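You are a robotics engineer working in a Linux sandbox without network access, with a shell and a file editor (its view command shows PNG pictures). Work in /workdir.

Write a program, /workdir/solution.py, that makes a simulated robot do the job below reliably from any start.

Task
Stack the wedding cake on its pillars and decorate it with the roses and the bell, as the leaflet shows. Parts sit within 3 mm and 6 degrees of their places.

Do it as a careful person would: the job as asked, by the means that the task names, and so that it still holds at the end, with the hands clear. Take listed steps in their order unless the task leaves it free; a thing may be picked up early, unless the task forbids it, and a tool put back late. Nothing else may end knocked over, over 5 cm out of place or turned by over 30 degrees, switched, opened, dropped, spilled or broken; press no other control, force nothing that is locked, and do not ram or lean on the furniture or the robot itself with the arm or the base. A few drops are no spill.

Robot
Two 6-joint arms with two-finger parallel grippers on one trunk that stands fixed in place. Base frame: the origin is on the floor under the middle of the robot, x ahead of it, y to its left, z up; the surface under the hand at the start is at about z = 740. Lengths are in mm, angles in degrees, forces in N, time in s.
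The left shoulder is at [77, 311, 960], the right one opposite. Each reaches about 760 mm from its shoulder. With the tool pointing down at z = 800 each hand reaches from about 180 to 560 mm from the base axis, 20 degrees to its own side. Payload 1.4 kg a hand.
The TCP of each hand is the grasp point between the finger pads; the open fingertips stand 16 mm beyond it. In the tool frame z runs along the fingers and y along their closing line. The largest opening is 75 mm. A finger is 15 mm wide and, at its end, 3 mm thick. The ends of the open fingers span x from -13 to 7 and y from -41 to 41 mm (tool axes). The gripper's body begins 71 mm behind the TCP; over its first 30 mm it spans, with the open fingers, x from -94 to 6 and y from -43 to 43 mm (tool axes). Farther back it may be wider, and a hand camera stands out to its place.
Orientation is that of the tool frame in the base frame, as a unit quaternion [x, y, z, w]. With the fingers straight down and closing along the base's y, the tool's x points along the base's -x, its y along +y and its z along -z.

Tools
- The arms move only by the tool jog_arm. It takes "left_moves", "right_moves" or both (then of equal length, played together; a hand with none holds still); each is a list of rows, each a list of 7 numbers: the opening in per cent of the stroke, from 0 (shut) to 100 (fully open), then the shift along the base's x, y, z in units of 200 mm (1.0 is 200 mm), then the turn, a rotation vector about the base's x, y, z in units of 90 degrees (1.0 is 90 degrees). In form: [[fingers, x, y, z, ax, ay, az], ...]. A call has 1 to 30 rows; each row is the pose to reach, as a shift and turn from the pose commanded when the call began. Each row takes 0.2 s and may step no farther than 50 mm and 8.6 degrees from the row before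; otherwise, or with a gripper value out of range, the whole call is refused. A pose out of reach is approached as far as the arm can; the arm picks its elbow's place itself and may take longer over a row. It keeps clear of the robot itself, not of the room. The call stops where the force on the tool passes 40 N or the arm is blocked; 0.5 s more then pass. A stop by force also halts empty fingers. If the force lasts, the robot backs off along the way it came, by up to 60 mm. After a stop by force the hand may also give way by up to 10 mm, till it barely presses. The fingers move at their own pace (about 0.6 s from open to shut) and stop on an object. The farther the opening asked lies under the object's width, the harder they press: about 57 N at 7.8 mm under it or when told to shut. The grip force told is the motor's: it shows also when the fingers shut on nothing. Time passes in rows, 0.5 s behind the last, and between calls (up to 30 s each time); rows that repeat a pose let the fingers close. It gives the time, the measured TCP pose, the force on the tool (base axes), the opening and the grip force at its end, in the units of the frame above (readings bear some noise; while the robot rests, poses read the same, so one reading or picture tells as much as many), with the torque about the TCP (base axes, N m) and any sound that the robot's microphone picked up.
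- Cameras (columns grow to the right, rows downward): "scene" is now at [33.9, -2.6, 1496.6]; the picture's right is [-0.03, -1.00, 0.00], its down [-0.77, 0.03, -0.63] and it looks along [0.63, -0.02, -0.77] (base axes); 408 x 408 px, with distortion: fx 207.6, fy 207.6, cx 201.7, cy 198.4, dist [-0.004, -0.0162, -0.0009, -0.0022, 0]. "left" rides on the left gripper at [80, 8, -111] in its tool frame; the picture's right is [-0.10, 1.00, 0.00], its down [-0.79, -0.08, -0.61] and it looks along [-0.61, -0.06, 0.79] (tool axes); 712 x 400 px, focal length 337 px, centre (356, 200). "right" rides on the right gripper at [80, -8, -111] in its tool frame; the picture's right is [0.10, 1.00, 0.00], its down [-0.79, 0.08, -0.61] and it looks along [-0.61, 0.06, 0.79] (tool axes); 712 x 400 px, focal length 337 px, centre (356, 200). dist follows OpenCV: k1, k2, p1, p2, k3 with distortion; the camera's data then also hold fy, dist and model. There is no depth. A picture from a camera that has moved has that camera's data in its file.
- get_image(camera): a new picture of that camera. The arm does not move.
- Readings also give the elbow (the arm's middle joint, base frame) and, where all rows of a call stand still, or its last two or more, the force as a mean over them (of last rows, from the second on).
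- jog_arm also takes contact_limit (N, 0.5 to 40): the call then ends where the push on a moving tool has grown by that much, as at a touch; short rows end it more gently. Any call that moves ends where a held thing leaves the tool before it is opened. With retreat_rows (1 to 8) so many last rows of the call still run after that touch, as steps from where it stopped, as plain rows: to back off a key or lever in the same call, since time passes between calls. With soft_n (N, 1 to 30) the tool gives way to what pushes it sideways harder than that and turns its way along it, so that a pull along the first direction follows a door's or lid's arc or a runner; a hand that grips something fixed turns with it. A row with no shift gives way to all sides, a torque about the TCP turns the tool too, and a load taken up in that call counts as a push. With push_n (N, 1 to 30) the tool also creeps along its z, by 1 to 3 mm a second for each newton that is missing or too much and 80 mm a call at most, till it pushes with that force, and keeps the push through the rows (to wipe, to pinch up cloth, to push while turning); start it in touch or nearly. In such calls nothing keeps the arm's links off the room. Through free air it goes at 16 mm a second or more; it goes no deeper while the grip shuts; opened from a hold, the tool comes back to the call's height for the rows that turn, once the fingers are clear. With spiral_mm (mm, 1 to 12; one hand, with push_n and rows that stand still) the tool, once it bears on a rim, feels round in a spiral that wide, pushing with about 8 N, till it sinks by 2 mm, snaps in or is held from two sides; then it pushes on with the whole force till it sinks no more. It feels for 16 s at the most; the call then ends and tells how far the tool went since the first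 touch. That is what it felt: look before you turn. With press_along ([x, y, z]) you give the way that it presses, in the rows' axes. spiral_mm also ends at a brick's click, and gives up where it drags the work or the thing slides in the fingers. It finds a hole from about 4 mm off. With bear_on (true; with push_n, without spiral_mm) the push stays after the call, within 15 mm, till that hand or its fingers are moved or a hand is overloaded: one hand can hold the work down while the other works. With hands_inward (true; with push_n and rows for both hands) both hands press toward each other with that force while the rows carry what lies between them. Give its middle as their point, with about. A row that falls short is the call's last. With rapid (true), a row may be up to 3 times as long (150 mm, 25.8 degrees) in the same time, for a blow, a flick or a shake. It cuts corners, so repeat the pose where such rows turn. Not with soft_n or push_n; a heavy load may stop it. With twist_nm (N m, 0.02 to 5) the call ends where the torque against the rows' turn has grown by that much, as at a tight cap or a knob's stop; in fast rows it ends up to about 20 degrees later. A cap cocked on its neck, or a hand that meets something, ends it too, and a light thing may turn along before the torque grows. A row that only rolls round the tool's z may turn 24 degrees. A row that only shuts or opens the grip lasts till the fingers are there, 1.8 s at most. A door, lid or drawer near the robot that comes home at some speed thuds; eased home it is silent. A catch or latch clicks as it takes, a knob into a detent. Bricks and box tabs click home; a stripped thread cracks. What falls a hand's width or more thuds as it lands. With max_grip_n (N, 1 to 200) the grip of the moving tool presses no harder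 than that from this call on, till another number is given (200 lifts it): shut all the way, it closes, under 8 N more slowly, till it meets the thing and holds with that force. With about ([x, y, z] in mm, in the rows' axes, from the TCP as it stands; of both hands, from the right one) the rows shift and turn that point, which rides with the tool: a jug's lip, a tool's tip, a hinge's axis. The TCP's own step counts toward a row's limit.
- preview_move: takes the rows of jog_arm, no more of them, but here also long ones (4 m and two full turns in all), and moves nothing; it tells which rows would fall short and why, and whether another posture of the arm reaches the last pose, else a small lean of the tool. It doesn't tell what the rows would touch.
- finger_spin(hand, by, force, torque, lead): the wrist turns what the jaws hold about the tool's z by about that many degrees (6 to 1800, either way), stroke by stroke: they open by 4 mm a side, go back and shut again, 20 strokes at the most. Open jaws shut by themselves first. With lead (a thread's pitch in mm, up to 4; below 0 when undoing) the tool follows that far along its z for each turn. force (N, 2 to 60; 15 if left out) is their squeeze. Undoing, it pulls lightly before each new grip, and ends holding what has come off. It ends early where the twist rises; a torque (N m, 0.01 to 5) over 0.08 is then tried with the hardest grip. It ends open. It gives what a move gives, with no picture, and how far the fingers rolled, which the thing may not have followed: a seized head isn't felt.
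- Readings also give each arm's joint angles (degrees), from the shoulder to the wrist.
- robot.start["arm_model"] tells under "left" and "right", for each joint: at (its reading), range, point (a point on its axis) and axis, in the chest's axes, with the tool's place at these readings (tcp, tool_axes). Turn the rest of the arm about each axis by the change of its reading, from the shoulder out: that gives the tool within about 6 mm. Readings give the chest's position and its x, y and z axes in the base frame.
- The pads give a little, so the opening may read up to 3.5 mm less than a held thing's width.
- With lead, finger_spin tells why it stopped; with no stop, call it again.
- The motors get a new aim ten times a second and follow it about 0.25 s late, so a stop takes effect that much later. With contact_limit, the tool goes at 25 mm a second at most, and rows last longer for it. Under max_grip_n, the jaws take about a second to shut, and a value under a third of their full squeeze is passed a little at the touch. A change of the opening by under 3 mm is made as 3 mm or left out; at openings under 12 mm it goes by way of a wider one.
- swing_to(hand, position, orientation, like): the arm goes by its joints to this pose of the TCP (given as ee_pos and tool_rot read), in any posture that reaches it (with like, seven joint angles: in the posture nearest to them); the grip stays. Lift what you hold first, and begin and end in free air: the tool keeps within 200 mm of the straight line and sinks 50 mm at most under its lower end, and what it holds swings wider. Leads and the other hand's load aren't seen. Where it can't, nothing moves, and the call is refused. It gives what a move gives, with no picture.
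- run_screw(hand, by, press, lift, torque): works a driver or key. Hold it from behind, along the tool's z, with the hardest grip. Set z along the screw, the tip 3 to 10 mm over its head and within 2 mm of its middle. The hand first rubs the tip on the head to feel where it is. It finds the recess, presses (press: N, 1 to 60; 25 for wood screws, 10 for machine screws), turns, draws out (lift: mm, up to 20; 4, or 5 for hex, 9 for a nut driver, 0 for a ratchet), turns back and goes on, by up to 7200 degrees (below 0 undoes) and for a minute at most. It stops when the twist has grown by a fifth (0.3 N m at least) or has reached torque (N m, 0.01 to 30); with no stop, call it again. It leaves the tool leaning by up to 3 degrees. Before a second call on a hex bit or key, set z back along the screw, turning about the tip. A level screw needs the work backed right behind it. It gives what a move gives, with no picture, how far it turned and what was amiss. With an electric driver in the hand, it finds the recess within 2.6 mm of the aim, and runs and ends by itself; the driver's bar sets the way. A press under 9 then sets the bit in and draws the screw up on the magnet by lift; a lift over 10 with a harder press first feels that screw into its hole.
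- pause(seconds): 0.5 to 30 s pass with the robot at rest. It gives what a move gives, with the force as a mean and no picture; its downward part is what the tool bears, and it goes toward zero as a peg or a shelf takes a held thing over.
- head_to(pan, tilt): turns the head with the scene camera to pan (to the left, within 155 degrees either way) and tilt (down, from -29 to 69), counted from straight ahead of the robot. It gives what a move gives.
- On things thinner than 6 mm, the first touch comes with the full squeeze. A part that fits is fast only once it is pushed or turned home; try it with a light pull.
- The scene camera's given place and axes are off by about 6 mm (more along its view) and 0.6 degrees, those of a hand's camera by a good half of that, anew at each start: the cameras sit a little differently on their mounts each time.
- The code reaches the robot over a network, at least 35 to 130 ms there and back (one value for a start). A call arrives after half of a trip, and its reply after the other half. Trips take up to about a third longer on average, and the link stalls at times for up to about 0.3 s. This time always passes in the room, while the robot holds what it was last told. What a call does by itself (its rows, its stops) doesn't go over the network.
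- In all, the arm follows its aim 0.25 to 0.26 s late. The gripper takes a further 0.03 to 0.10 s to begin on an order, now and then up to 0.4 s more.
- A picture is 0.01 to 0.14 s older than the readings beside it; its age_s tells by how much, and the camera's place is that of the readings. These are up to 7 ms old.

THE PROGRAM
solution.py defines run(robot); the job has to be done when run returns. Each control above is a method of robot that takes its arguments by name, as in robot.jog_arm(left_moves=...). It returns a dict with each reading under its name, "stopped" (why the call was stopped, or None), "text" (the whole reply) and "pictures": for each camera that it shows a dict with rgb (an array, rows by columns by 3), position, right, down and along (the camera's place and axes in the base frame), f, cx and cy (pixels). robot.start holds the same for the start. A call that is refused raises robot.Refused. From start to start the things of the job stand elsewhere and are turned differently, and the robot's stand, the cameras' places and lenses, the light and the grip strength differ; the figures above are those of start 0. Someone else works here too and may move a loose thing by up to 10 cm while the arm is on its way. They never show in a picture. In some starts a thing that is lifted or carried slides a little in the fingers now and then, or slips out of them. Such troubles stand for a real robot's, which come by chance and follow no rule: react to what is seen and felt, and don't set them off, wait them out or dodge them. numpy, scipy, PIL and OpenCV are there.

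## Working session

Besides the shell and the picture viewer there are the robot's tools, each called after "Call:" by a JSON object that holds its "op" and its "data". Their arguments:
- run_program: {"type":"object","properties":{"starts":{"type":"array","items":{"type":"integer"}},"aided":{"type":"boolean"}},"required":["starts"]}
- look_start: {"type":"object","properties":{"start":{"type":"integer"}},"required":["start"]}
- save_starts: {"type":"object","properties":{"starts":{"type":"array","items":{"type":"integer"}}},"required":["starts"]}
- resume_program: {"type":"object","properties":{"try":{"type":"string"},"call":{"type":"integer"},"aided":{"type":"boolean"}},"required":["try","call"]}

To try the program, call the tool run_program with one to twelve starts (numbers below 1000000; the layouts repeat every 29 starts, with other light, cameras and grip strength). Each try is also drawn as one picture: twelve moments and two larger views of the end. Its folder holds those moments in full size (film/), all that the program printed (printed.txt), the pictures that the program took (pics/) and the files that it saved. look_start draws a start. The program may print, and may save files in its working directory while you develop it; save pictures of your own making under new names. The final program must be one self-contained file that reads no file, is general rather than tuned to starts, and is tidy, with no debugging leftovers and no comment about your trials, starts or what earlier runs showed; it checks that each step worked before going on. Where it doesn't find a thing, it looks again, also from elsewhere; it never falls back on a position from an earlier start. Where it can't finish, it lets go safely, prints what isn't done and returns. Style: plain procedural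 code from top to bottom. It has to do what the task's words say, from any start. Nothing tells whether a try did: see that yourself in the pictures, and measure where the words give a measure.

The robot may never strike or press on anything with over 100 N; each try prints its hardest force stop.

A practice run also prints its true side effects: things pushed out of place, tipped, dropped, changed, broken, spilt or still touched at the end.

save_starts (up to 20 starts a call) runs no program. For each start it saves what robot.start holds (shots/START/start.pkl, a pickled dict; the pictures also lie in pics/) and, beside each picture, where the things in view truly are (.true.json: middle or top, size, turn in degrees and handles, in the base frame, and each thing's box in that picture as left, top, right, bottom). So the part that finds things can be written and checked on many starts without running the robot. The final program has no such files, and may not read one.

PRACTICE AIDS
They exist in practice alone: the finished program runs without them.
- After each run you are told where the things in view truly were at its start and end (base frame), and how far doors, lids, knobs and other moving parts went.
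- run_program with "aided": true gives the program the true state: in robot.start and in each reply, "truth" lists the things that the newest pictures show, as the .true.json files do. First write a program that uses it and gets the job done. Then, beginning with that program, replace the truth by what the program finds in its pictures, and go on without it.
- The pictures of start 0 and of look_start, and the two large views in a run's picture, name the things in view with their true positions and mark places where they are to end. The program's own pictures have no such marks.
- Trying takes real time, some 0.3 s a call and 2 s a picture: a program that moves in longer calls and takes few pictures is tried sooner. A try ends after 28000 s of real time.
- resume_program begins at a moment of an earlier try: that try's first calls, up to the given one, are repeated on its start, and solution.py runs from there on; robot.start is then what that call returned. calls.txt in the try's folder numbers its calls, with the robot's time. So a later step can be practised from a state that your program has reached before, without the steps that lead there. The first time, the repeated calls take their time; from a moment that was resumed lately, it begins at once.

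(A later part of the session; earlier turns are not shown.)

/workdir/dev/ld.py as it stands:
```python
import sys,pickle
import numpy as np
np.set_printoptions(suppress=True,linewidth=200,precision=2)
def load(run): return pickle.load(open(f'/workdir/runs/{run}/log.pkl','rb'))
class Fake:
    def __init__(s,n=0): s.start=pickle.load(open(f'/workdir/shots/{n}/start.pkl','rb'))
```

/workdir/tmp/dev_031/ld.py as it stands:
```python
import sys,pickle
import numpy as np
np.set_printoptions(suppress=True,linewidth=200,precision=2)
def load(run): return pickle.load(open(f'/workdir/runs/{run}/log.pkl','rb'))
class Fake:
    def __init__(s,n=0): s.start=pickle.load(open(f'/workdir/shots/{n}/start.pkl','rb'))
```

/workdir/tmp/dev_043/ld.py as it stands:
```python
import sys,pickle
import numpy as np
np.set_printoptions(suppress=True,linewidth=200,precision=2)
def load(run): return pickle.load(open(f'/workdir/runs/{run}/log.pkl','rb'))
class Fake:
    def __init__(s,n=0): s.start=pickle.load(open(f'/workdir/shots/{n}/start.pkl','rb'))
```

```bash
cd /workdir; cat dev/tier.py dev/top.py dev/dbg.py dev/mk.sh; cat tmp/w.py
```

```text
# ---------------------------------------------------------------- the middle tier, between two open hands

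RIM_TOUCH = np.array([[-7.0, -37.5, 11], [-7.0, 37.5, 11]])
MIDDLE_WEIGHT = 4.5
SQUEEZE = 2.2
CRADLE_SEAT = 49.5 * UP


def cradle(centre, heading, gap=0.0):
    """The tool's pose at which both open fingers stand a gap away from the rim of the plate with this centre."""
    rot = attitude(heading, 42)
    return centre - (61.5 + gap) * spin(heading)[:, 0] - rot @ RIM_TOUCH.mean(0), rot


def touches(pose):
    return pose[0] + RIM_TOUCH @ pose[1].T


def rigid_terms(points):
    """How a small shift and turn about the origin move points."""
    return np.vstack([np.c_[np.eye(3), np.cross(np.eye(3), point).T] for point in points])


def cradle_pushes(headings, squeeze, weight):
    """Each hand's force and moment that squeeze the plate, bear a weight and balance each other."""
    poses = [cradle(np.zeros(3), heading) for heading in headings]
    points = np.vstack([touches(pose) for pose in poses])
    balance, forces = rigid_terms(points).T, -squeeze * points.ravel() / 72
    forces += np.linalg.pinv(balance) @ (np.r_[weight * UP, 0, 0, 0] - balance @ forces)
    return [rigid_terms(touches(pose) - pose[0]).T @ part for pose, part in zip(poses, forces.reshape(2, 6))]


def bear(arms, hold, step=6.0, learn=0.0, **changes):
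    """Take both hands evenly to a changed hold. Returns the shift and turn by which the plate is off."""
    start, keys = dict(hold), ("centres", "headings", "gap", "squeeze", "weight")
    hold.update(changes)
    count = int(1 + max(np.abs(hold[key] - start[key]).max() / most for key, most in zip(keys, (step, step / 4, step, 0.8, 0.8))))
    poses, pushes = [], []
    for share in np.arange(1, count + 1) / count:
        centres, headings, gap, squeeze, weight = [start[key] + share * (hold[key] - start[key]) for key in keys]
        near = [cradle(np.zeros(3), heading, gap) for heading in headings]
        swing = turn(hold["bias"][3:])
        poses.append([(centre + hold["bias"][:3] + swing @ place, swing @ rot) for centre, (place, rot) in zip(centres, near)])
        pushes.append(cradle_pushes(headings, squeeze, weight))
    paths = [guided(arm, [pose[k] for pose in poses], [push[k] for push in pushes]) for k, arm in enumerate(arms)]
    stopped = play_together(arms, [path + path[-1:] * (1 + max(map(len, paths)) - len(path)) for path in paths])
    if stopped:
        raise Failed("the hands were stopped: " + stopped)
    points = np.vstack([touches(pose) for pose in near])
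    found = np.vstack([touches(true_pose(arm)) - centre for arm, centre in zip(arms, centres)])
    off = np.linalg.lstsq(rigid_terms(points), (found - points).ravel(), rcond=None)[0]
    hold["bias"] = hold["bias"] - learn * off
    if squeeze == SQUEEZE and np.linalg.norm(found - off[:3], axis=1).mean() < 64:
        raise Failed("the middle tier is not between the hands")
    print("  bear", off[:3].round(1), np.degrees(off[3:]).round(1), "gap %.1f" % np.mean(np.linalg.norm((found - off[:3])[:, :2], axis=1) - 72), "lag", [round(norm(a["aim"][0] - a["read"][0])) for a in arms])  #D
    return off


def plan_cradle(arms, start, goal, swing):
    """The hands' headings, and the turn of the tier, that take it from start to goal with most room."""
    posts, angles, best = posts_of(arms[0]["world"], "middle"), np.arange(10, 131, 4), (-np.inf,)

    def rooms(arm, centre, turned, stops):
        free = [min(room(arm, *cradle(centre + up * UP, turned - arm["sign"] * angle, away), 75, posts) for up, away in stops) for angle in angles]
        return np.minimum(np.minimum(free, 10), np.where(np.isinf(np.roll(free, 1) + np.roll(free, -1)), 3, 10))

    taking = [rooms(arm, start, 0, [(0, 10), (goal[2] - start[2] + 35, 0)]) for arm in arms]
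    for turned in (swing + 45) % 90 - 45 + np.array([0, -90, 90]):
        left, right = [np.minimum(free, rooms(arm, goal, turned, [(0, 12), (35, 0), (70, 14)])) for arm, free in zip(arms, taking)]
        askew = np.abs(180 - angles[:, None] - angles)
        scores = np.where(askew < 50, np.minimum(left[:, None], right) - askew / 8, -np.inf)
        if scores.max() > best[0]:
            i, j = np.unravel_index(scores.argmax(), scores.shape)
            best = (scores.max(), np.array([-angles[i], angles[j]], float), turned, min(left[i], right[j]))
    print("cradle", best)  #D
    if best[0] == -np.inf or best[3] < -3:
        raise Failed("the hands have no room to take the middle tier")
    return best[1:3]


def seat_middle(arms, hold, bottom):
    """Lower the feet of the middle tier, held over the tall pillars, into their cups. Returns whether they went in."""
    headings = hold["headings"]
    for shift in ([0, 0, 0], [0, 0, 0], [3, 0, 0], [-3, 0, 0], [0, 3, 0], [0, -3, 0]):
        seen = [dict(bottom), dict(bottom)]
        if not any([find_pillars(look(arm), tier, [12, 12, 4, 8]) for arm, tier in zip(arms, seen)]):
            return False
        found = [tier for tier in seen if tier["top"] is not bottom["top"]]
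        goal = np.array([tier["top"] for tier in (found[0], found[-1])]) + CRADLE_SEAT + shift
        swing = np.mean([tier["yaw"] for tier in found]) - bottom["yaw"]
        for height, step in ((26, 2), (21, 1), (17, 1)):
            bear(arms, hold, step, 0.7, centres=goal + height * UP, headings=headings + swing)
        if bear(arms, hold, 1.2, centres=goal + 3 * UP)[2] < 4.5:
            bear(arms, hold, 1.5, centres=goal - UP)
            return True
        bear(arms, hold, 3, centres=goal + 32 * UP)
    return False


def stack_middle(arms):
    """Lift the middle tier by the rim of its plate and set it on the tall pillars."""
    bottom, middle = arms[0]["world"]["tiers"]["bottom"], arms[0]["world"]["tiers"]["middle"]
    for _ in range(3):
        seen = []
        for arm in arms:
            find_tier(arm, middle)
            seen.append(dict(middle))
            if arm is arms[0]:
                park(arm)
        headings, turned = plan_cradle(arms, seen[0]["top"] - 55 * UP, bottom["top"] + CRADLE_SEAT, bottom["yaw"] - middle["yaw"])
        for k in (1, 0):
            travel(arms[k], *cradle(seen[k]["top"] + 75 * UP, headings[k], 12))
        before = [tier["top"] for tier in seen]  #D
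        there = all(len(find_holes(look(arm), tier, 12)) >= 3 for arm, tier in zip(arms, seen))
        print("hover", there, [tier["top"] - b for tier, b in zip(seen, before)], [tier["top"] for tier in seen])  #D
        stacked = False
        if there:
            centres = np.array([tier["top"] for tier in seen]) - 55 * UP
            over = np.array([bottom["top"] + CRADLE_SEAT + 32 * UP] * 2)
            raised = np.c_[centres[:, :2], over[:, 2]]
            hold = {"centres": centres + 130 * UP, "headings": headings, "gap": 12, "squeeze": 0, "weight": 0, "bias": np.zeros(6)}
            bear(arms, hold, 15, 0.8, centres=centres + 14 * UP, gap=10)
            bear(arms, hold, 3, centres=centres)
            bear(arms, hold, 3, gap=0)
            bear(arms, hold, squeeze=SQUEEZE)
            bear(arms, hold, weight=MIDDLE_WEIGHT)
            bear(arms, hold, 3, 0.8, centres=centres + 15 * UP)
            bear(arms, hold, 6, 0.8, centres=raised)
            bear(arms, hold, 6, 0.8, centres=over, headings=headings + turned)
            stacked = seat_middle(arms, hold, bottom)
            if stacked:
                middle["top"], middle["yaw"] = bottom["top"] + 104 * UP, bottom["yaw"]
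            else:
                bear(arms, hold, 6, 0.8, centres=raised, headings=headings)
                bear(arms, hold, 6, 0.8, centres=centres + 12 * UP)
                bear(arms, hold, 1.5, centres=centres)
            bear(arms, hold, weight=0)
            bear(arms, hold, squeeze=0)
            bear(arms, hold, 3, gap=12)
            bear(arms, hold, 10, centres=hold["centres"] + 71 * UP, gap=14)
        for arm in arms:
            park(arm)
        if stacked:
            return
        survey(arms[0]["robot"], arms[0]["world"])
        find_tier(arms[1], bottom)
        park(arms[1])
    raise Failed("the middle tier did not go into its pillars")


# ---------------------------------------------------------------- the top tier, in one hand

def slope(image):
    return np.tanh(np.hypot(cv2.Sobel(image, -1, 1, 0), cv2.Sobel(image, -1, 0, 1)) / 1.2)


def sample(view, marks, points):
    return float(cv2.remap(marks, project(view, points)[None].astype(np.float32), None, cv2.INTER_LINEAR).mean())


def top_layers(view, base, yaw):
    """The top tier's rim, ribbon and piping, each as its marks in a picture and its points."""
    logs = np.log(cv2.GaussianBlur(view["rgb"], (0, 0), 0.7) + 8)
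    rim, piping = arc(view, base + 14 * UP, 41.7, 105, 31), arc(view, base + 48.3 * UP, 30, 62, 63)
    rim[:, 2] -= np.clip(8 * np.cos(np.radians(np.linspace(-105, 105, 31))) - 2.4, -2, 2)
    piping[:, 2] -= 11.2 * np.abs(np.sin(4 * (np.arctan2(piping[:, 1] - base[1], piping[:, 0] - base[0]) - np.radians(yaw))))
    return [(slope(logs[..., 2]), rim), (slope(logs[..., 0] - logs[..., 1]), arc(view, base + 31 * UP, 30.2, 62, 15)),
            (np.tanh(edges(logs[..., 2] - logs[..., 1], 3) / 0.06), piping)]


def find_top(view, base, yaw=None):
    """Fit the middle of the top tier's feet and, from its piping, its yaw. Returns how well it shows, and these two."""
    base = base + search(view, top_layers(view, base, 0)[:2], base, [7, 7, 6, 0])[1][:3]
    yaw = max(np.arange(-21, 22, 3) + (yaw or 0), key=lambda yaw: sample(view, *top_layers(view, base, yaw)[2]))
    score, change = search(view, top_layers(view, base, yaw), base, [3, 3, 3, 4])
    return score, base + change[:3], yaw + change[3]


def foot_score(view, base, yaw):
    """How well the nearest foot shows under the top tier's rim if the tier has this yaw."""
    foot = min(base + MIDDLE_HOLES @ spin(yaw).T, key=lambda foot: norm(foot - view["at"]))
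    marks = slope(np.log(cv2.GaussianBlur(view["rgb"].mean(2), (0, 0), 0.7) + 8))
    return sample(view, cv2.dilate(marks, np.ones((5, 5))), arc(view, foot, 4.3, 50, 7))


def yaw_of(axes):
    return np.degrees(np.arctan2(axes[1, 0], axes[0, 0]))


def take_top(arm, posts):
    """Grip the top tier lightly by its sides and lift it a little. Returns its feet's middle and its axes in the tool's frame, or None."""
    tiers = arm["world"]["tiers"]
    base = tiers["top"]["top"] * [1, 1, 0] + TABLE * UP
    heights = (39, 105, tiers["middle"]["top"][2] - TABLE + 100)
    heading = max(range(-90, 101, 10), key=lambda heading: min(
        [room(arm, base + up * UP, attitude(heading, 42), 75, posts) for up in heights] + [14]) - abs(heading - 45) / 40)
    rot = attitude(heading, 42)
    travel(arm, base + 105 * UP, rot)
    if not find_holes(look(arm), tiers["top"], 10):
        return None
    base[:2] = tiers["top"]["top"][:2]
    glide(arm, (base + 75 * UP, rot), step=8)
    glide(arm, (base + 39 * UP, rot), step=5)
    set_fingers(arm, 0, rows=9, max_grip_n=4.5)
    place, rot = true_pose(arm)
    if abs(arm["width"] - 57) > 5:
        return None
    glide(arm, (place + 20 * UP, rot), step=3)
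    view = look(arm)
    score, seen, yaw = find_top(view, base + view["tool"][0] - place)
    feet = [foot_score(view, seen, yaw + extra) for extra in (0, 45)]
    print("top up", heading, arm["width"], "%.2f" % score, seen - base - view["tool"][0] + place, round(yaw, 1), np.round(feet, 2))  #D
    if score < 0.25:
        glide(arm, (place, rot), step=2)
        return None
    place, rot = view["tool"]
    return rot.T @ (seen - place), rot.T @ spin(yaw + 45 * np.argmax(feet))


def seat_top(arm, grip, middle, posts):
    """Lower the held top tier's feet into the short pillars. Returns whether they went in, and the grip."""
    def pose(offset, quarter):
        axes = spin(middle["yaw"] + quarter) @ grip[1].T
        return middle["top"] + 18 * UP + spin(yaw_of(-axes)) @ offset - axes @ grip[0], axes

    def measure(spans, least):
        view = look(arm)
        place, rot = view["tool"]
        score, base, yaw = find_top(view, place + rot @ grip[0], yaw_of(rot @ grip[1]))
        seen = find_pillars(view, middle, spans, least) and score > 0.2
        print("  top %.2f" % score, base - place - rot @ grip[0], round(yaw - yaw_of(rot @ grip[1]), 1), "rel", base - middle["top"] - 18 * UP, arm["width"])  #D
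        return seen, base[2] - middle["top"][2] - 18, (rot.T @ (base - place), rot.T @ spin(yaw))

    side = [-45, 78 * arm["sign"], 35]
    quarter = max((0, 90, 180, 270), key=lambda quarter: min([room(arm, *pose(offset, quarter), 75, posts) for offset in (side, [0, 0, 0], [0, 0, 55])] + [20])
                  - abs(yaw_of(-pose(side, quarter)[1]) - 35) / 20)
    place, rot = true_pose(arm)
    glide(arm, (np.r_[place[:2], pose(side, quarter)[0][2]], rot), pose(side, quarter), step=14)
    seen, _, grip = measure([12, 12, 4, 6], 0.04)
    if not seen:
        return False, grip
    glide(arm, pose([0, 0, 30], quarter), step=8)
    for x, y in ((0, 0), (0, 0), (3, 0), (-3, 0), (0, 3), (0, -3)):
        glide(arm, pose([x, y, 21], quarter), step=3)
        _, _, grip = measure([4, 4, 0, 2], 0.02)
        for height in (18, 16):
            left = glide(arm, pose([x, y, height], quarter), step=1)
        print("  left", left, glide(arm, pose([x, y, 0], quarter), step=1.2, learn=0), round(yaw_of(-pose(side, quarter)[1])))  #D
        _, above, grip = measure([2, 2, 2, 1], 0.02)
        if above < 7:
            return True, grip
    glide(arm, pose([0, 0, 35], quarter), step=5)
    return False, grip


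def stack_top(arm):
    """Set the top tier on the short pillars; it goes back on the table if they don't take it."""
    middle, top = arm["world"]["tiers"]["middle"], arm["world"]["tiers"]["top"]
    for _ in range(3):
        find_tier(arm, top)
        posts = posts_of(arm["world"], "top")
        grip, stacked = take_top(arm, posts), False
        if grip:
            rot = true_pose(arm)[1]
            stacked, grip = seat_top(arm, grip, middle, posts)
            if not stacked:
                place = np.r_[top["top"][:2], TABLE] - rot @ grip[0]
                glide(arm, (np.r_[place[:2], true_pose(arm)[0][2]], rot), (place + 12 * UP, rot), step=14)
                glide(arm, (place, rot), step=2, learn=0)
        release(arm, 75)
        place, rot = true_pose(arm)
        glide(arm, (place + 55 * UP, rot), step=8)
        if stacked:
            top["top"], top["yaw"] = middle["top"] + 74 * UP, middle["yaw"]
            seen = find_holes(look(arm), top, 8)
            print("hole", seen, top["top"] - middle["top"])  #D
            return
        if grip:
            find_tier(arm, middle)
    raise Failed("the top tier did not go into its pillars")


# ======== dev logging
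import sys, pickle, base64, copy
np.set_printoptions(suppress=True, linewidth=200, precision=2)
LOG = []
CALLS = [0]
MARKS = {}
NOTE = ['']
HEADS = set()
import builtins
_out = []
def print(*a, **k):
    _out.append(' '.join(str(x) for x in a))
    if a and str(a[0]).startswith(('Stopped', 'STOP', '>')): builtins.print(*a)
class Counted:
    def __init__(s, robot): s.r = robot; s.start = robot.start
    def __getattr__(s, n):
        if n == 'Refused': return s.r.Refused
        def f(**k):
            out = getattr(s.r, n)(**k)
            CALLS[0] += 1
            head = out.get('text', '').split('time_s')[0].strip()
            if n == 'jog_arm' and head not in HEADS: HEADS.add(head); print('TEXT', CALLS[0], head[:300])
            return out
        return f
_look, _play = look, play_together
def look(arm, tag=None):
    v = _look(arm)
    LOG.append(dict(kind='view', call=CALLS[0], side=arm['side'], tag=tag or sys._getframe(1).f_code.co_name, width=arm['width'], lens=arm['lens'].copy(), view=dict(v, rgb=v['rgb'].astype(np.uint8)), note=NOTE[0]))
    return v
def play_together(arms, paths, **o):
    r = _play(arms, paths, **o)
    for arm, poses in zip(arms, paths):
        LOG.append(dict(kind='play', call=CALLS[0], side=arm['side'], aim=poses[-1], read=arm['read'], q=arm['q'], force=arm['force'], width=arm['width'], stop=r, true=true_pose(arm)))
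    if r: print('STOP', r)
    return r
def mark(name, L, R, **state):
    play(L, [L['aim']])
    MARKS[name] = copy.deepcopy(dict(call=CALLS[0], L=dict(L, robot=None), R=dict(R, robot=None), state=state))
    print('MARK', name, CALLS[0])
def restore(robot):
    m = pickle.loads(base64.b64decode(STATE))
    m['L']['robot'] = m['R']['robot'] = robot
    CALLS[0] = m['call']
    for n, t in m['state']['W']['tiers'].items(): t['name'] = n
    m['state']['W'].setdefault('head error', np.zeros(2))
    for a in (m['L'], m['R']): a['world'] = m['state']['W']; a.setdefault('depth', 0.0)
    return m['L'], m['R'], m['state']
def save(**k):
    open('dbg.txt', 'w').write('\n'.join(_out) + '\n')
    pickle.dump(dict(log=LOG, marks=MARKS, **k), open('log.pkl', 'wb'))
def show(arm, t=''):
    p, r = true_pose(arm)
    print(t, arm['side'], 'true', p.round(1), 'lag', (arm['read'][0] - arm['aim'][0]).round(1), np.degrees(turn_of(arm['read'][1] @ arm['aim'][1].T)).round(1), 'F', arm['force'], 'w', arm['width'], 'q', np.degrees(arm['q']).round())
def truth(robot, camera='scene'):
    return robot.get_image(camera=camera).get('truth')
def thing(robot, name, camera='scene'):
    r = [t for t in truth(robot, camera) if t['name'] == name]
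    return r[0] if r else None
def tr(arm, p, a, tag=None):
    try:
        travel(arm, p, a); show(arm)
        if tag: return look(arm, tag)
    except Failed as e: print(e)
job = run
def experiment(robot): job(robot)
def run(robot):
    try: experiment(Counted(robot))
    finally: save()
def T(robot, name='middle tier'):
    t=thing(robot,name); print('      TRUE',t and (t['centre'],t['yaw'],t['tilt']))
#!/bin/bash
# mk.sh [run mark] < experiment
cd /workdir
cat ${PARTS:-dev/core.py dev/cal.py dev/parts.py dev/scene.py dev/peg.py dev/tier.py dev/top.py dev/main.py} dev/dbg.py > solution.py
if [ -n "$1" ]; then python3 -c "
import pickle,base64,sys
m=pickle.load(open('/workdir/runs/$1/log.pkl','rb'))['marks']['$2']
print('STATE=%r'%base64.b64encode(pickle.dumps(m)))
print('resume at call',m['call'],file=sys.stderr)" >> solution.py; fi
cat >> solution.py
import sys,time; sys.path.insert(0,'/workdir/dev')
from ld import *
for f in 'core cal parts scene peg tier top main'.split(): exec(open(f'/workdir/dev/{f}.py').read())
import json
def things(n):
    T=json.load(open(f'/workdir/shots/{n}/pics/000_scene.true.json'))
    return T if isinstance(T,list) else T.get('things',T)
L,R=new_arm(Fake(0),'left',None),new_arm(Fake(0),'right',None)
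def world_of(n):
    T=things(n); N={t['name']:t for t in T}
    W={'tiers':{},'stock':{'left':[],'right':[]},'racks':{}}
    for k,h in (('bottom',BOTTOM_HOLES),('middle',MIDDLE_HOLES),('top',np.zeros((1,3)))):
        t=N[k+' tier']; W['tiers'][k]=new_tier(k,t['centre'],t['yaw']+90,h)
    for t in T:
        if t['name'] in('tall pillar','short pillar'): W['stock']['left'].append((t['name'],np.r_[t['centre'][:2],790.]))
        if t['name']=='bell topper': W['stock']['right']+=[(nm,np.r_[t['centre'][:2],770.]+spin(t['yaw']+90)@[a,b,0]) for nm,(a,b) in zip(np.random.RandomState(n).permutation(ROSE_ORDER),[(a,b) for a in (0,60) for b in (60,120,180)])]
        if t['name']=='bell topper': W['stock']['right'].append(('bell',np.r_[t['centre'][:2],770.]))
    W['racks']={k:[(*p[:2],35,p[2]) for _,p in v] for k,v in W['stock'].items()}; L['world']=R['world']=W
    return W
def views(run):
    return [dict(l['view'],rgb=l['view']['rgb'].astype(np.float32),tag=l['tag'],side=l['side'],width=l['width']) for l in load(run)['log'] if l['kind']=='view']
import copy
```

```bash
cd /workdir; cat runs/046_start17/dbg.txt; echo ------; tail -60 runs/046_start10/dbg.txt; echo -----; tail -30 runs/046_start9/dbg.txt
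```

```text
TEXT 2 
head {'bottom': array([473.78, -56.33]), 'middle': array([403.13, 185.81]), 'top': array([ 319.73, -271.45])}
cal [(0, 10), (0, 7), (0, 9), (0, 10), (0, 9), (1, 9), (1, 9), (1, 9), (1, 10), (1, 9)] 24.033207148066637 [467.85 -48.51 -12.96] 
 [-0.52 -0.03 -0.13  1.14 -1.49  2.32  0.    0.07 -0.    0.44  0.45  0.4   0.11 -0.23 -0.08  0.08] [  83.23   -7.29 -111.82] 
 [ 0.01 -0.37 -0.15  1.06  1.38 -1.66 -0.    0.06 -0.01  0.43  0.5   0.4   0.11 -0.11  0.04  0.16] [  75.02   10.33 -109.99]
MARK prepared 30
  stock short pillar 0.93 [581. 258. 790.]
  stock short pillar 0.91 [571. 208. 790.]
  stock short pillar 0.86 [559. 158. 790.]
  stock short pillar 0.86 [592. 309. 790.]
  stock tall pillar 0.69 [633. 247. 790.]
  stock tall pillar 0.66 [644. 297. 790.]
  stock tall pillar 0.66 [622. 197. 790.]
  stock tall pillar 0.66 [611. 147. 790.]
plan tall pillar 1 room 5.1 hold 31 pitch 36 [24, -42]
  stand 0.55 [643.16 295.82 787.87]
  stand 0.50 [642.72 297.17 787.87]
  took 17.0 [15.96  0.   23.89]
  held 0.33 [13.77 -0.06 25.24] [-31.88  -0.55 -47.61] (0.73, array([-0.56, -5.19])) holes [1, 9] [492.09 -87.34 816.27] 17.0
  held 0.30 [13.5  -0.11 25.66] [-31.63  -0.18 -47.78] (0.54, array([ 1.06, -1.44])) holes False [492.09 -87.34 816.27] 17.0
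find bottom [0, 1, 2, 3, 4, 5, 6] [467.72 -48.74 815.86] -13.0
find bottom [0, 1, 3, 5, 6] [467.08 -48.49 815.23] -13.0
find bottom [0, 1, 2, 3, 4, 5, 6] [467.96 -48.45 815.79] -13.0
find bottom [0, 1, 3, 5, 6] [467.24 -48.52 815.21] -13.0
Stopped, as the tall pillar did not go in. Not done: tall pillars, roses, middle tier, short pillars, top tier, bell.
MARK stopped 63
------
  stand 0.65 [546.86 272.73 788.56]
  stand 0.71 [546.45 273.42 788.56]
  took 17.6 [15.02  0.   36.57]
  held 0.42 [12.71  0.5  36.45] [-22.04   0.27 -52.89] (0.98, array([ 0.44, -0.31])) holes [2, 7, 8, 9] [421.34 -65.29 816.76] 16.5
  held 0.43 [13.01  0.62 35.15] [-19.9    0.54 -53.73] (0.86, array([0.44, 3.19])) holes [2, 8] [422.2  -64.96 816.98] 16.5
  start [ 0.35 -1.37  0.39] touch [  1.38  -0.18 -14.05]
  rest [-0.25 -0.57  0.71]
  check 0.25 [ 0.45 -0.54  0.  ] False
plan tall pillar 3 room 8.0 hold 41 pitch 15 [2, -40]
  stand 0.70 [520.85 318.32 788.56]
  stand 0.74 [520.44 318.34 788.56]
  took 17.4 [ 7.99  0.   38.22]
  held 0.34 [ 7.14  0.64 38.16] [-15.32   0.28 -55.21] (0.98, array([-0.44, -1.31])) holes [3, 4, 5, 6, 7, 8] [418.65  -0.12 816.99] 17.4
  held 0.35 [ 6.68  0.61 39.78] [-16.69   0.25 -54.81] (0.87, array([-0.44, -2.56])) holes [3, 4, 6, 7, 8] [419.23   0.12 816.81] 17.4
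  start [0.24 0.07 0.89] touch [ -0.83  -0.08 -14.51]
  rest [-0.78  1.19 -2.84]
  check 0.24 [ 0.61 -0.31  0.  ] False
MARK tall 137
  stock red rose 0.79 [ 571. -379.  770.]
  stock bell 0.78 [ 525. -450.  770.]
  stock pink rose 0.78 [ 514. -391.  770.]
  stock pink rose 0.74 [ 546. -263.  770.]
  stock red rose 0.74 [ 488. -275.  770.]
  stock yellow rose 0.71 [ 558. -321.  770.]
  stock yellow rose 0.60 [ 501. -333.  770.]
plan yellow rose 4 room 2.1 hold 17 pitch 48 [-14, -17]
  stand 0.65 [ 556.76 -319.22  768.77]
  stand 0.57 [ 555.54 -318.61  768.77]
  took 26.3 [10.65  0.   14.28]
  held 0.42 [11.13  1.21 14.29] [-42.89  -1.14 -37.98] (0.96, array([ 1.44, -0.56])) holes [4, 5, 6, 7, 8] [435.51  49.36 819.82] 26.3
  held 0.42 [11.15  1.04 14.2 ] [-43.07  -1.42 -37.77] (0.96, array([ 0.44, -0.44])) holes [4, 5] [432.49  48.43 818.31] 26.3
  start [0.93 1.71 4.66] touch [0.77 2.26 0.38]
  held 0.48 [ 9.71  1.43 18.75] [-43.61  -1.73 -37.13] (0.95, array([ 0.56, -1.06])) holes [4, 5] [432.59  48.45 818.22] 26.3
  start [1.21 1.18 1.83] touch [  0.56   0.46 -12.37]
  rest [ 0.3  -0.5   0.47]
  check 0.74 [1.17 1.29 0.  ] False
plan pink rose 5 room 2.4 hold 17 pitch 51 [-32, -16]
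  stand 0.70 [ 546.3  -259.71  768.77]
  stand 0.72 [ 544.65 -258.37  768.77]
  took 25.5 [12.7 -0.  14.9]
  held 0.45 [12.75  0.17 18.64] [-45.22   0.37 -35.19] (0.96, array([-0.56, -1.81])) holes [] [397.43  26.85 817.92] 25.5
find bottom [] [452.16 -31.49 817.92] 1.2
survey {'bottom': array([454.15, -37.86]), 'middle': array([331.87, 213.98]), 'top': array([ 378.32, -248.17])}
find bottom [] [452.35 -31.21 817.92] 1.2
survey {'bottom': array([454.15, -37.86]), 'middle': array([332.11, 213.79]), 'top': array([ 378.32, -248.4 ])}
find bottom [] [452.35 -31.21 817.92] 1.2
survey {'bottom': array([454.15, -37.86]), 'middle': array([331.87, 213.98]), 'top': array([ 378.32, -248.4 ])}
find bottom [5, 6, 7, 8] [452.63 -31.56 816.5 ] 2.0
find bottom [6, 7, 8] [453.01 -31.54 816.16] 1.9
find bottom [] [453.01 -31.54 816.16] 1.9
survey {'bottom': array([453.78, -38.01]), 'middle': array([331.98, 213.82]), 'top': array([ 378.32, -248.4 ])}
find bottom [] [451.98 -31.36 816.16] 1.9
survey {'bottom': array([454.15, -37.86]), 'middle': array([331.98, 213.82]), 'top': array([ 378.32, -248.17])}
find bottom [] [452.35 -31.21 816.16] 1.9
survey {'bottom': array([454.15, -37.86]), 'middle': array([331.63, 213.94]), 'top': array([ 378.32, -248.4 ])}
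find bottom [6, 7, 8] [457.87 -36.92 818.08] 1.9
find bottom [] [457.87 -36.92 818.08] 1.9
survey {'bottom': array([454.15, -37.86]), 'middle': array([331.63, 213.94]), 'top': array([ 378.32, -248.4 ])}
Stopped, as the bottom tier is not to be seen. Not done: roses, middle tier, short pillars, top tier, bell.
MARK stopped 222
-----
  stand 0.65 [553.43 264.71 784.7 ]
  took 17.1 [11.56 -0.   37.4 ]
  held 0.49 [10.4  -0.17 38.18] [-18.39   0.15 -54.27] (0.93, array([-0.44, -1.81])) holes [2, 7, 8, 9] [364.99 -80.73 816.53] 17.1
  held 0.49 [ 9.9  -0.24 39.68] [-19.03   0.13 -54.05] (0.88, array([-0.56, -1.69])) holes [2, 8] [364.81 -80.36 816.7 ] 17.1
  start [ 0.15 -0.35  0.33] touch [ -0.25  -0.15 -12.76]
  rest [-0.56  0.62 -0.7 ]
  check 0.22 [0.53 0.13 0.  ] False
plan tall pillar 3 room 8.0 hold 41 pitch 12 [2, -45]
  stand 0.62 [539.77 314.79 784.7 ]
  stand 0.63 [539.29 314.46 784.7 ]
  took 17.1 [ 6.93 -0.   36.94]
  held 0.45 [ 5.85  0.35 37.54] [-12.29  -0.16 -55.97] (0.94, array([-0.44, -1.44])) holes [3, 4, 5, 6, 7, 8, 9] [376.06 -14.9  816.56] 17.1
  held 0.46 [ 5.61  0.42 37.83] [-11.91  -0.62 -56.05] (0.85, array([-1.31, -0.81])) holes [3, 4, 6, 7, 8] [375.07 -16.14 815.79] 17.1
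  start [-0.57  0.19 -1.42] touch [ -0.37   0.36 -14.2 ]
  rest [ 0.19  0.23 -0.78]
  check 0.22 [0.36 0.19 0.  ] False
MARK tall 130
  stock yellow rose 0.90 [ 502. -330.  770.]
  stock yellow rose 0.87 [ 560. -325.  770.]
  stock red rose 0.86 [ 496. -270.  770.]
  stock pink rose 0.81 [ 508. -388.  770.]
  stock pink rose 0.77 [ 554. -266.  770.]
  stock red rose 0.75 [ 565. -384.  770.]
  stock bell 0.65 [ 513. -448.  770.]
plan yellow rose 4 room 2.5 hold 17 pitch 48 [-27, -28]
  stand 0.68 [ 559.66 -318.25  768.3 ]
  stand 0.63 [ 558.58 -318.87  768.3 ]
  took 26.4 [11.42 -0.   13.69]
Stopped, as the right arm cannot reach [238.  81. 920.]. Not done: roses, middle tier, short pillars, top tier, bell.
MARK stopped 145
```

```bash
cd /workdir; cat dev/views.py dev/zoom.py; python3 dev/views.py 046_start17 2 0.9 'plant|look_at' 1 6; ls runs/046_start17
```

```text
import sys; sys.path.insert(0,'/workdir/dev')
from ld import *
import cv2
# views.py run cols scale tagregex [first last] 
import re
run,cols,scale,rx=sys.argv[1],int(sys.argv[2]),float(sys.argv[3]),sys.argv[4]
V=[(i,l) for i,l in enumerate([l for l in load(run)['log'] if l['kind']=='view']) if re.search(rx,'%s %s'%(l['side'],l['tag']))]
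if len(sys.argv)>5: V=[v for v in V if int(sys.argv[5])<=v[0]<=int(sys.argv[6])]
ims=[]
for i,l in V:
    im=l['view']['rgb'][::-1,::-1,::-1].copy()
    im=cv2.resize(im,None,fx=scale,fy=scale,interpolation=cv2.INTER_CUBIC if scale>1 else cv2.INTER_AREA)
    cv2.putText(im,'%d %s %s'%(i,l['side'],l['tag']),(4,14),0,0.5,(255,0,0),1); ims.append(im)
while len(ims)%cols: ims.append(np.zeros_like(ims[0]))
cv2.imwrite('/workdir/tmp/m.png',np.vstack([np.hstack(ims[i:i+cols]) for i in range(0,len(ims),cols)]))
import sys; sys.path.insert(0,'/workdir/dev')
from ld import *
import cv2,re
# zoom.py run tagregex x0 y0 x1 y1 scale cols [first last]  (flipped picture coordinates)
run,rx=sys.argv[1:3]; x0,y0,x1,y1=map(int,sys.argv[3:7]); z=float(sys.argv[7]); cols=int(sys.argv[8])
V=[(i,l) for i,l in enumerate([l for l in load(run)['log'] if l['kind']=='view']) if re.search(rx,'%s %s'%(l['side'],l['tag']))]
if len(sys.argv)>9: V=[v for v in V if int(sys.argv[9])<=v[0]<=int(sys.argv[10])]
ims=[]
for i,l in V:
    im=cv2.resize(l['view']['rgb'][::-1,::-1,::-1][y0:y1,x0:x1].copy(),None,fx=z,fy=z,interpolation=cv2.INTER_CUBIC)
    cv2.putText(im,'%d %s'%(i,l['tag']),(4,14),0,0.5,(255,0,0),1); ims.append(im)
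while len(ims)%cols: ims.append(np.zeros_like(ims[0]))
cv2.imwrite('/workdir/tmp/m.png',np.vstack([np.hstack(ims[i:i+cols]) for i in range(0,len(ims),cols)]))
calls.txt
dbg.txt
film
film.png
log.pkl
pics
printed.txt
solution.pyTraceback (most recent call last):
  File "/workdir/dev/views.py", line 15, in <module>
    cv2.imwrite('/workdir/tmp/m.png',np.vstack([np.hstack(ims[i:i+cols]) for i in range(0,len(ims),cols)]))
                                     ~~~~~~~~~^^^^^^^^^^^^^^^^^^^^^^^^^^^^^^^^^^^^^^^^^^^^^^^^^^^^^^^^^^^^
    return _nx.concatenate(arrs, 0, dtype=dtype, casting=casting)
           ~~~~~~~~~~~~~~~^^^^^^^^^^^^^^^^^^^^^^^^^^^^^^^^^^^^^^^
ValueError: need at least one array to concatenate
```

```bash
cd /workdir; python3 dev/views.py 046_start17 2 1 'plant|look_at' 14 20; cp tmp/m.png tmp/m1.png; python3 dev/views.py 046_start10 2 1 'plant|look_at' 36 48
```

```text
(no output)
```

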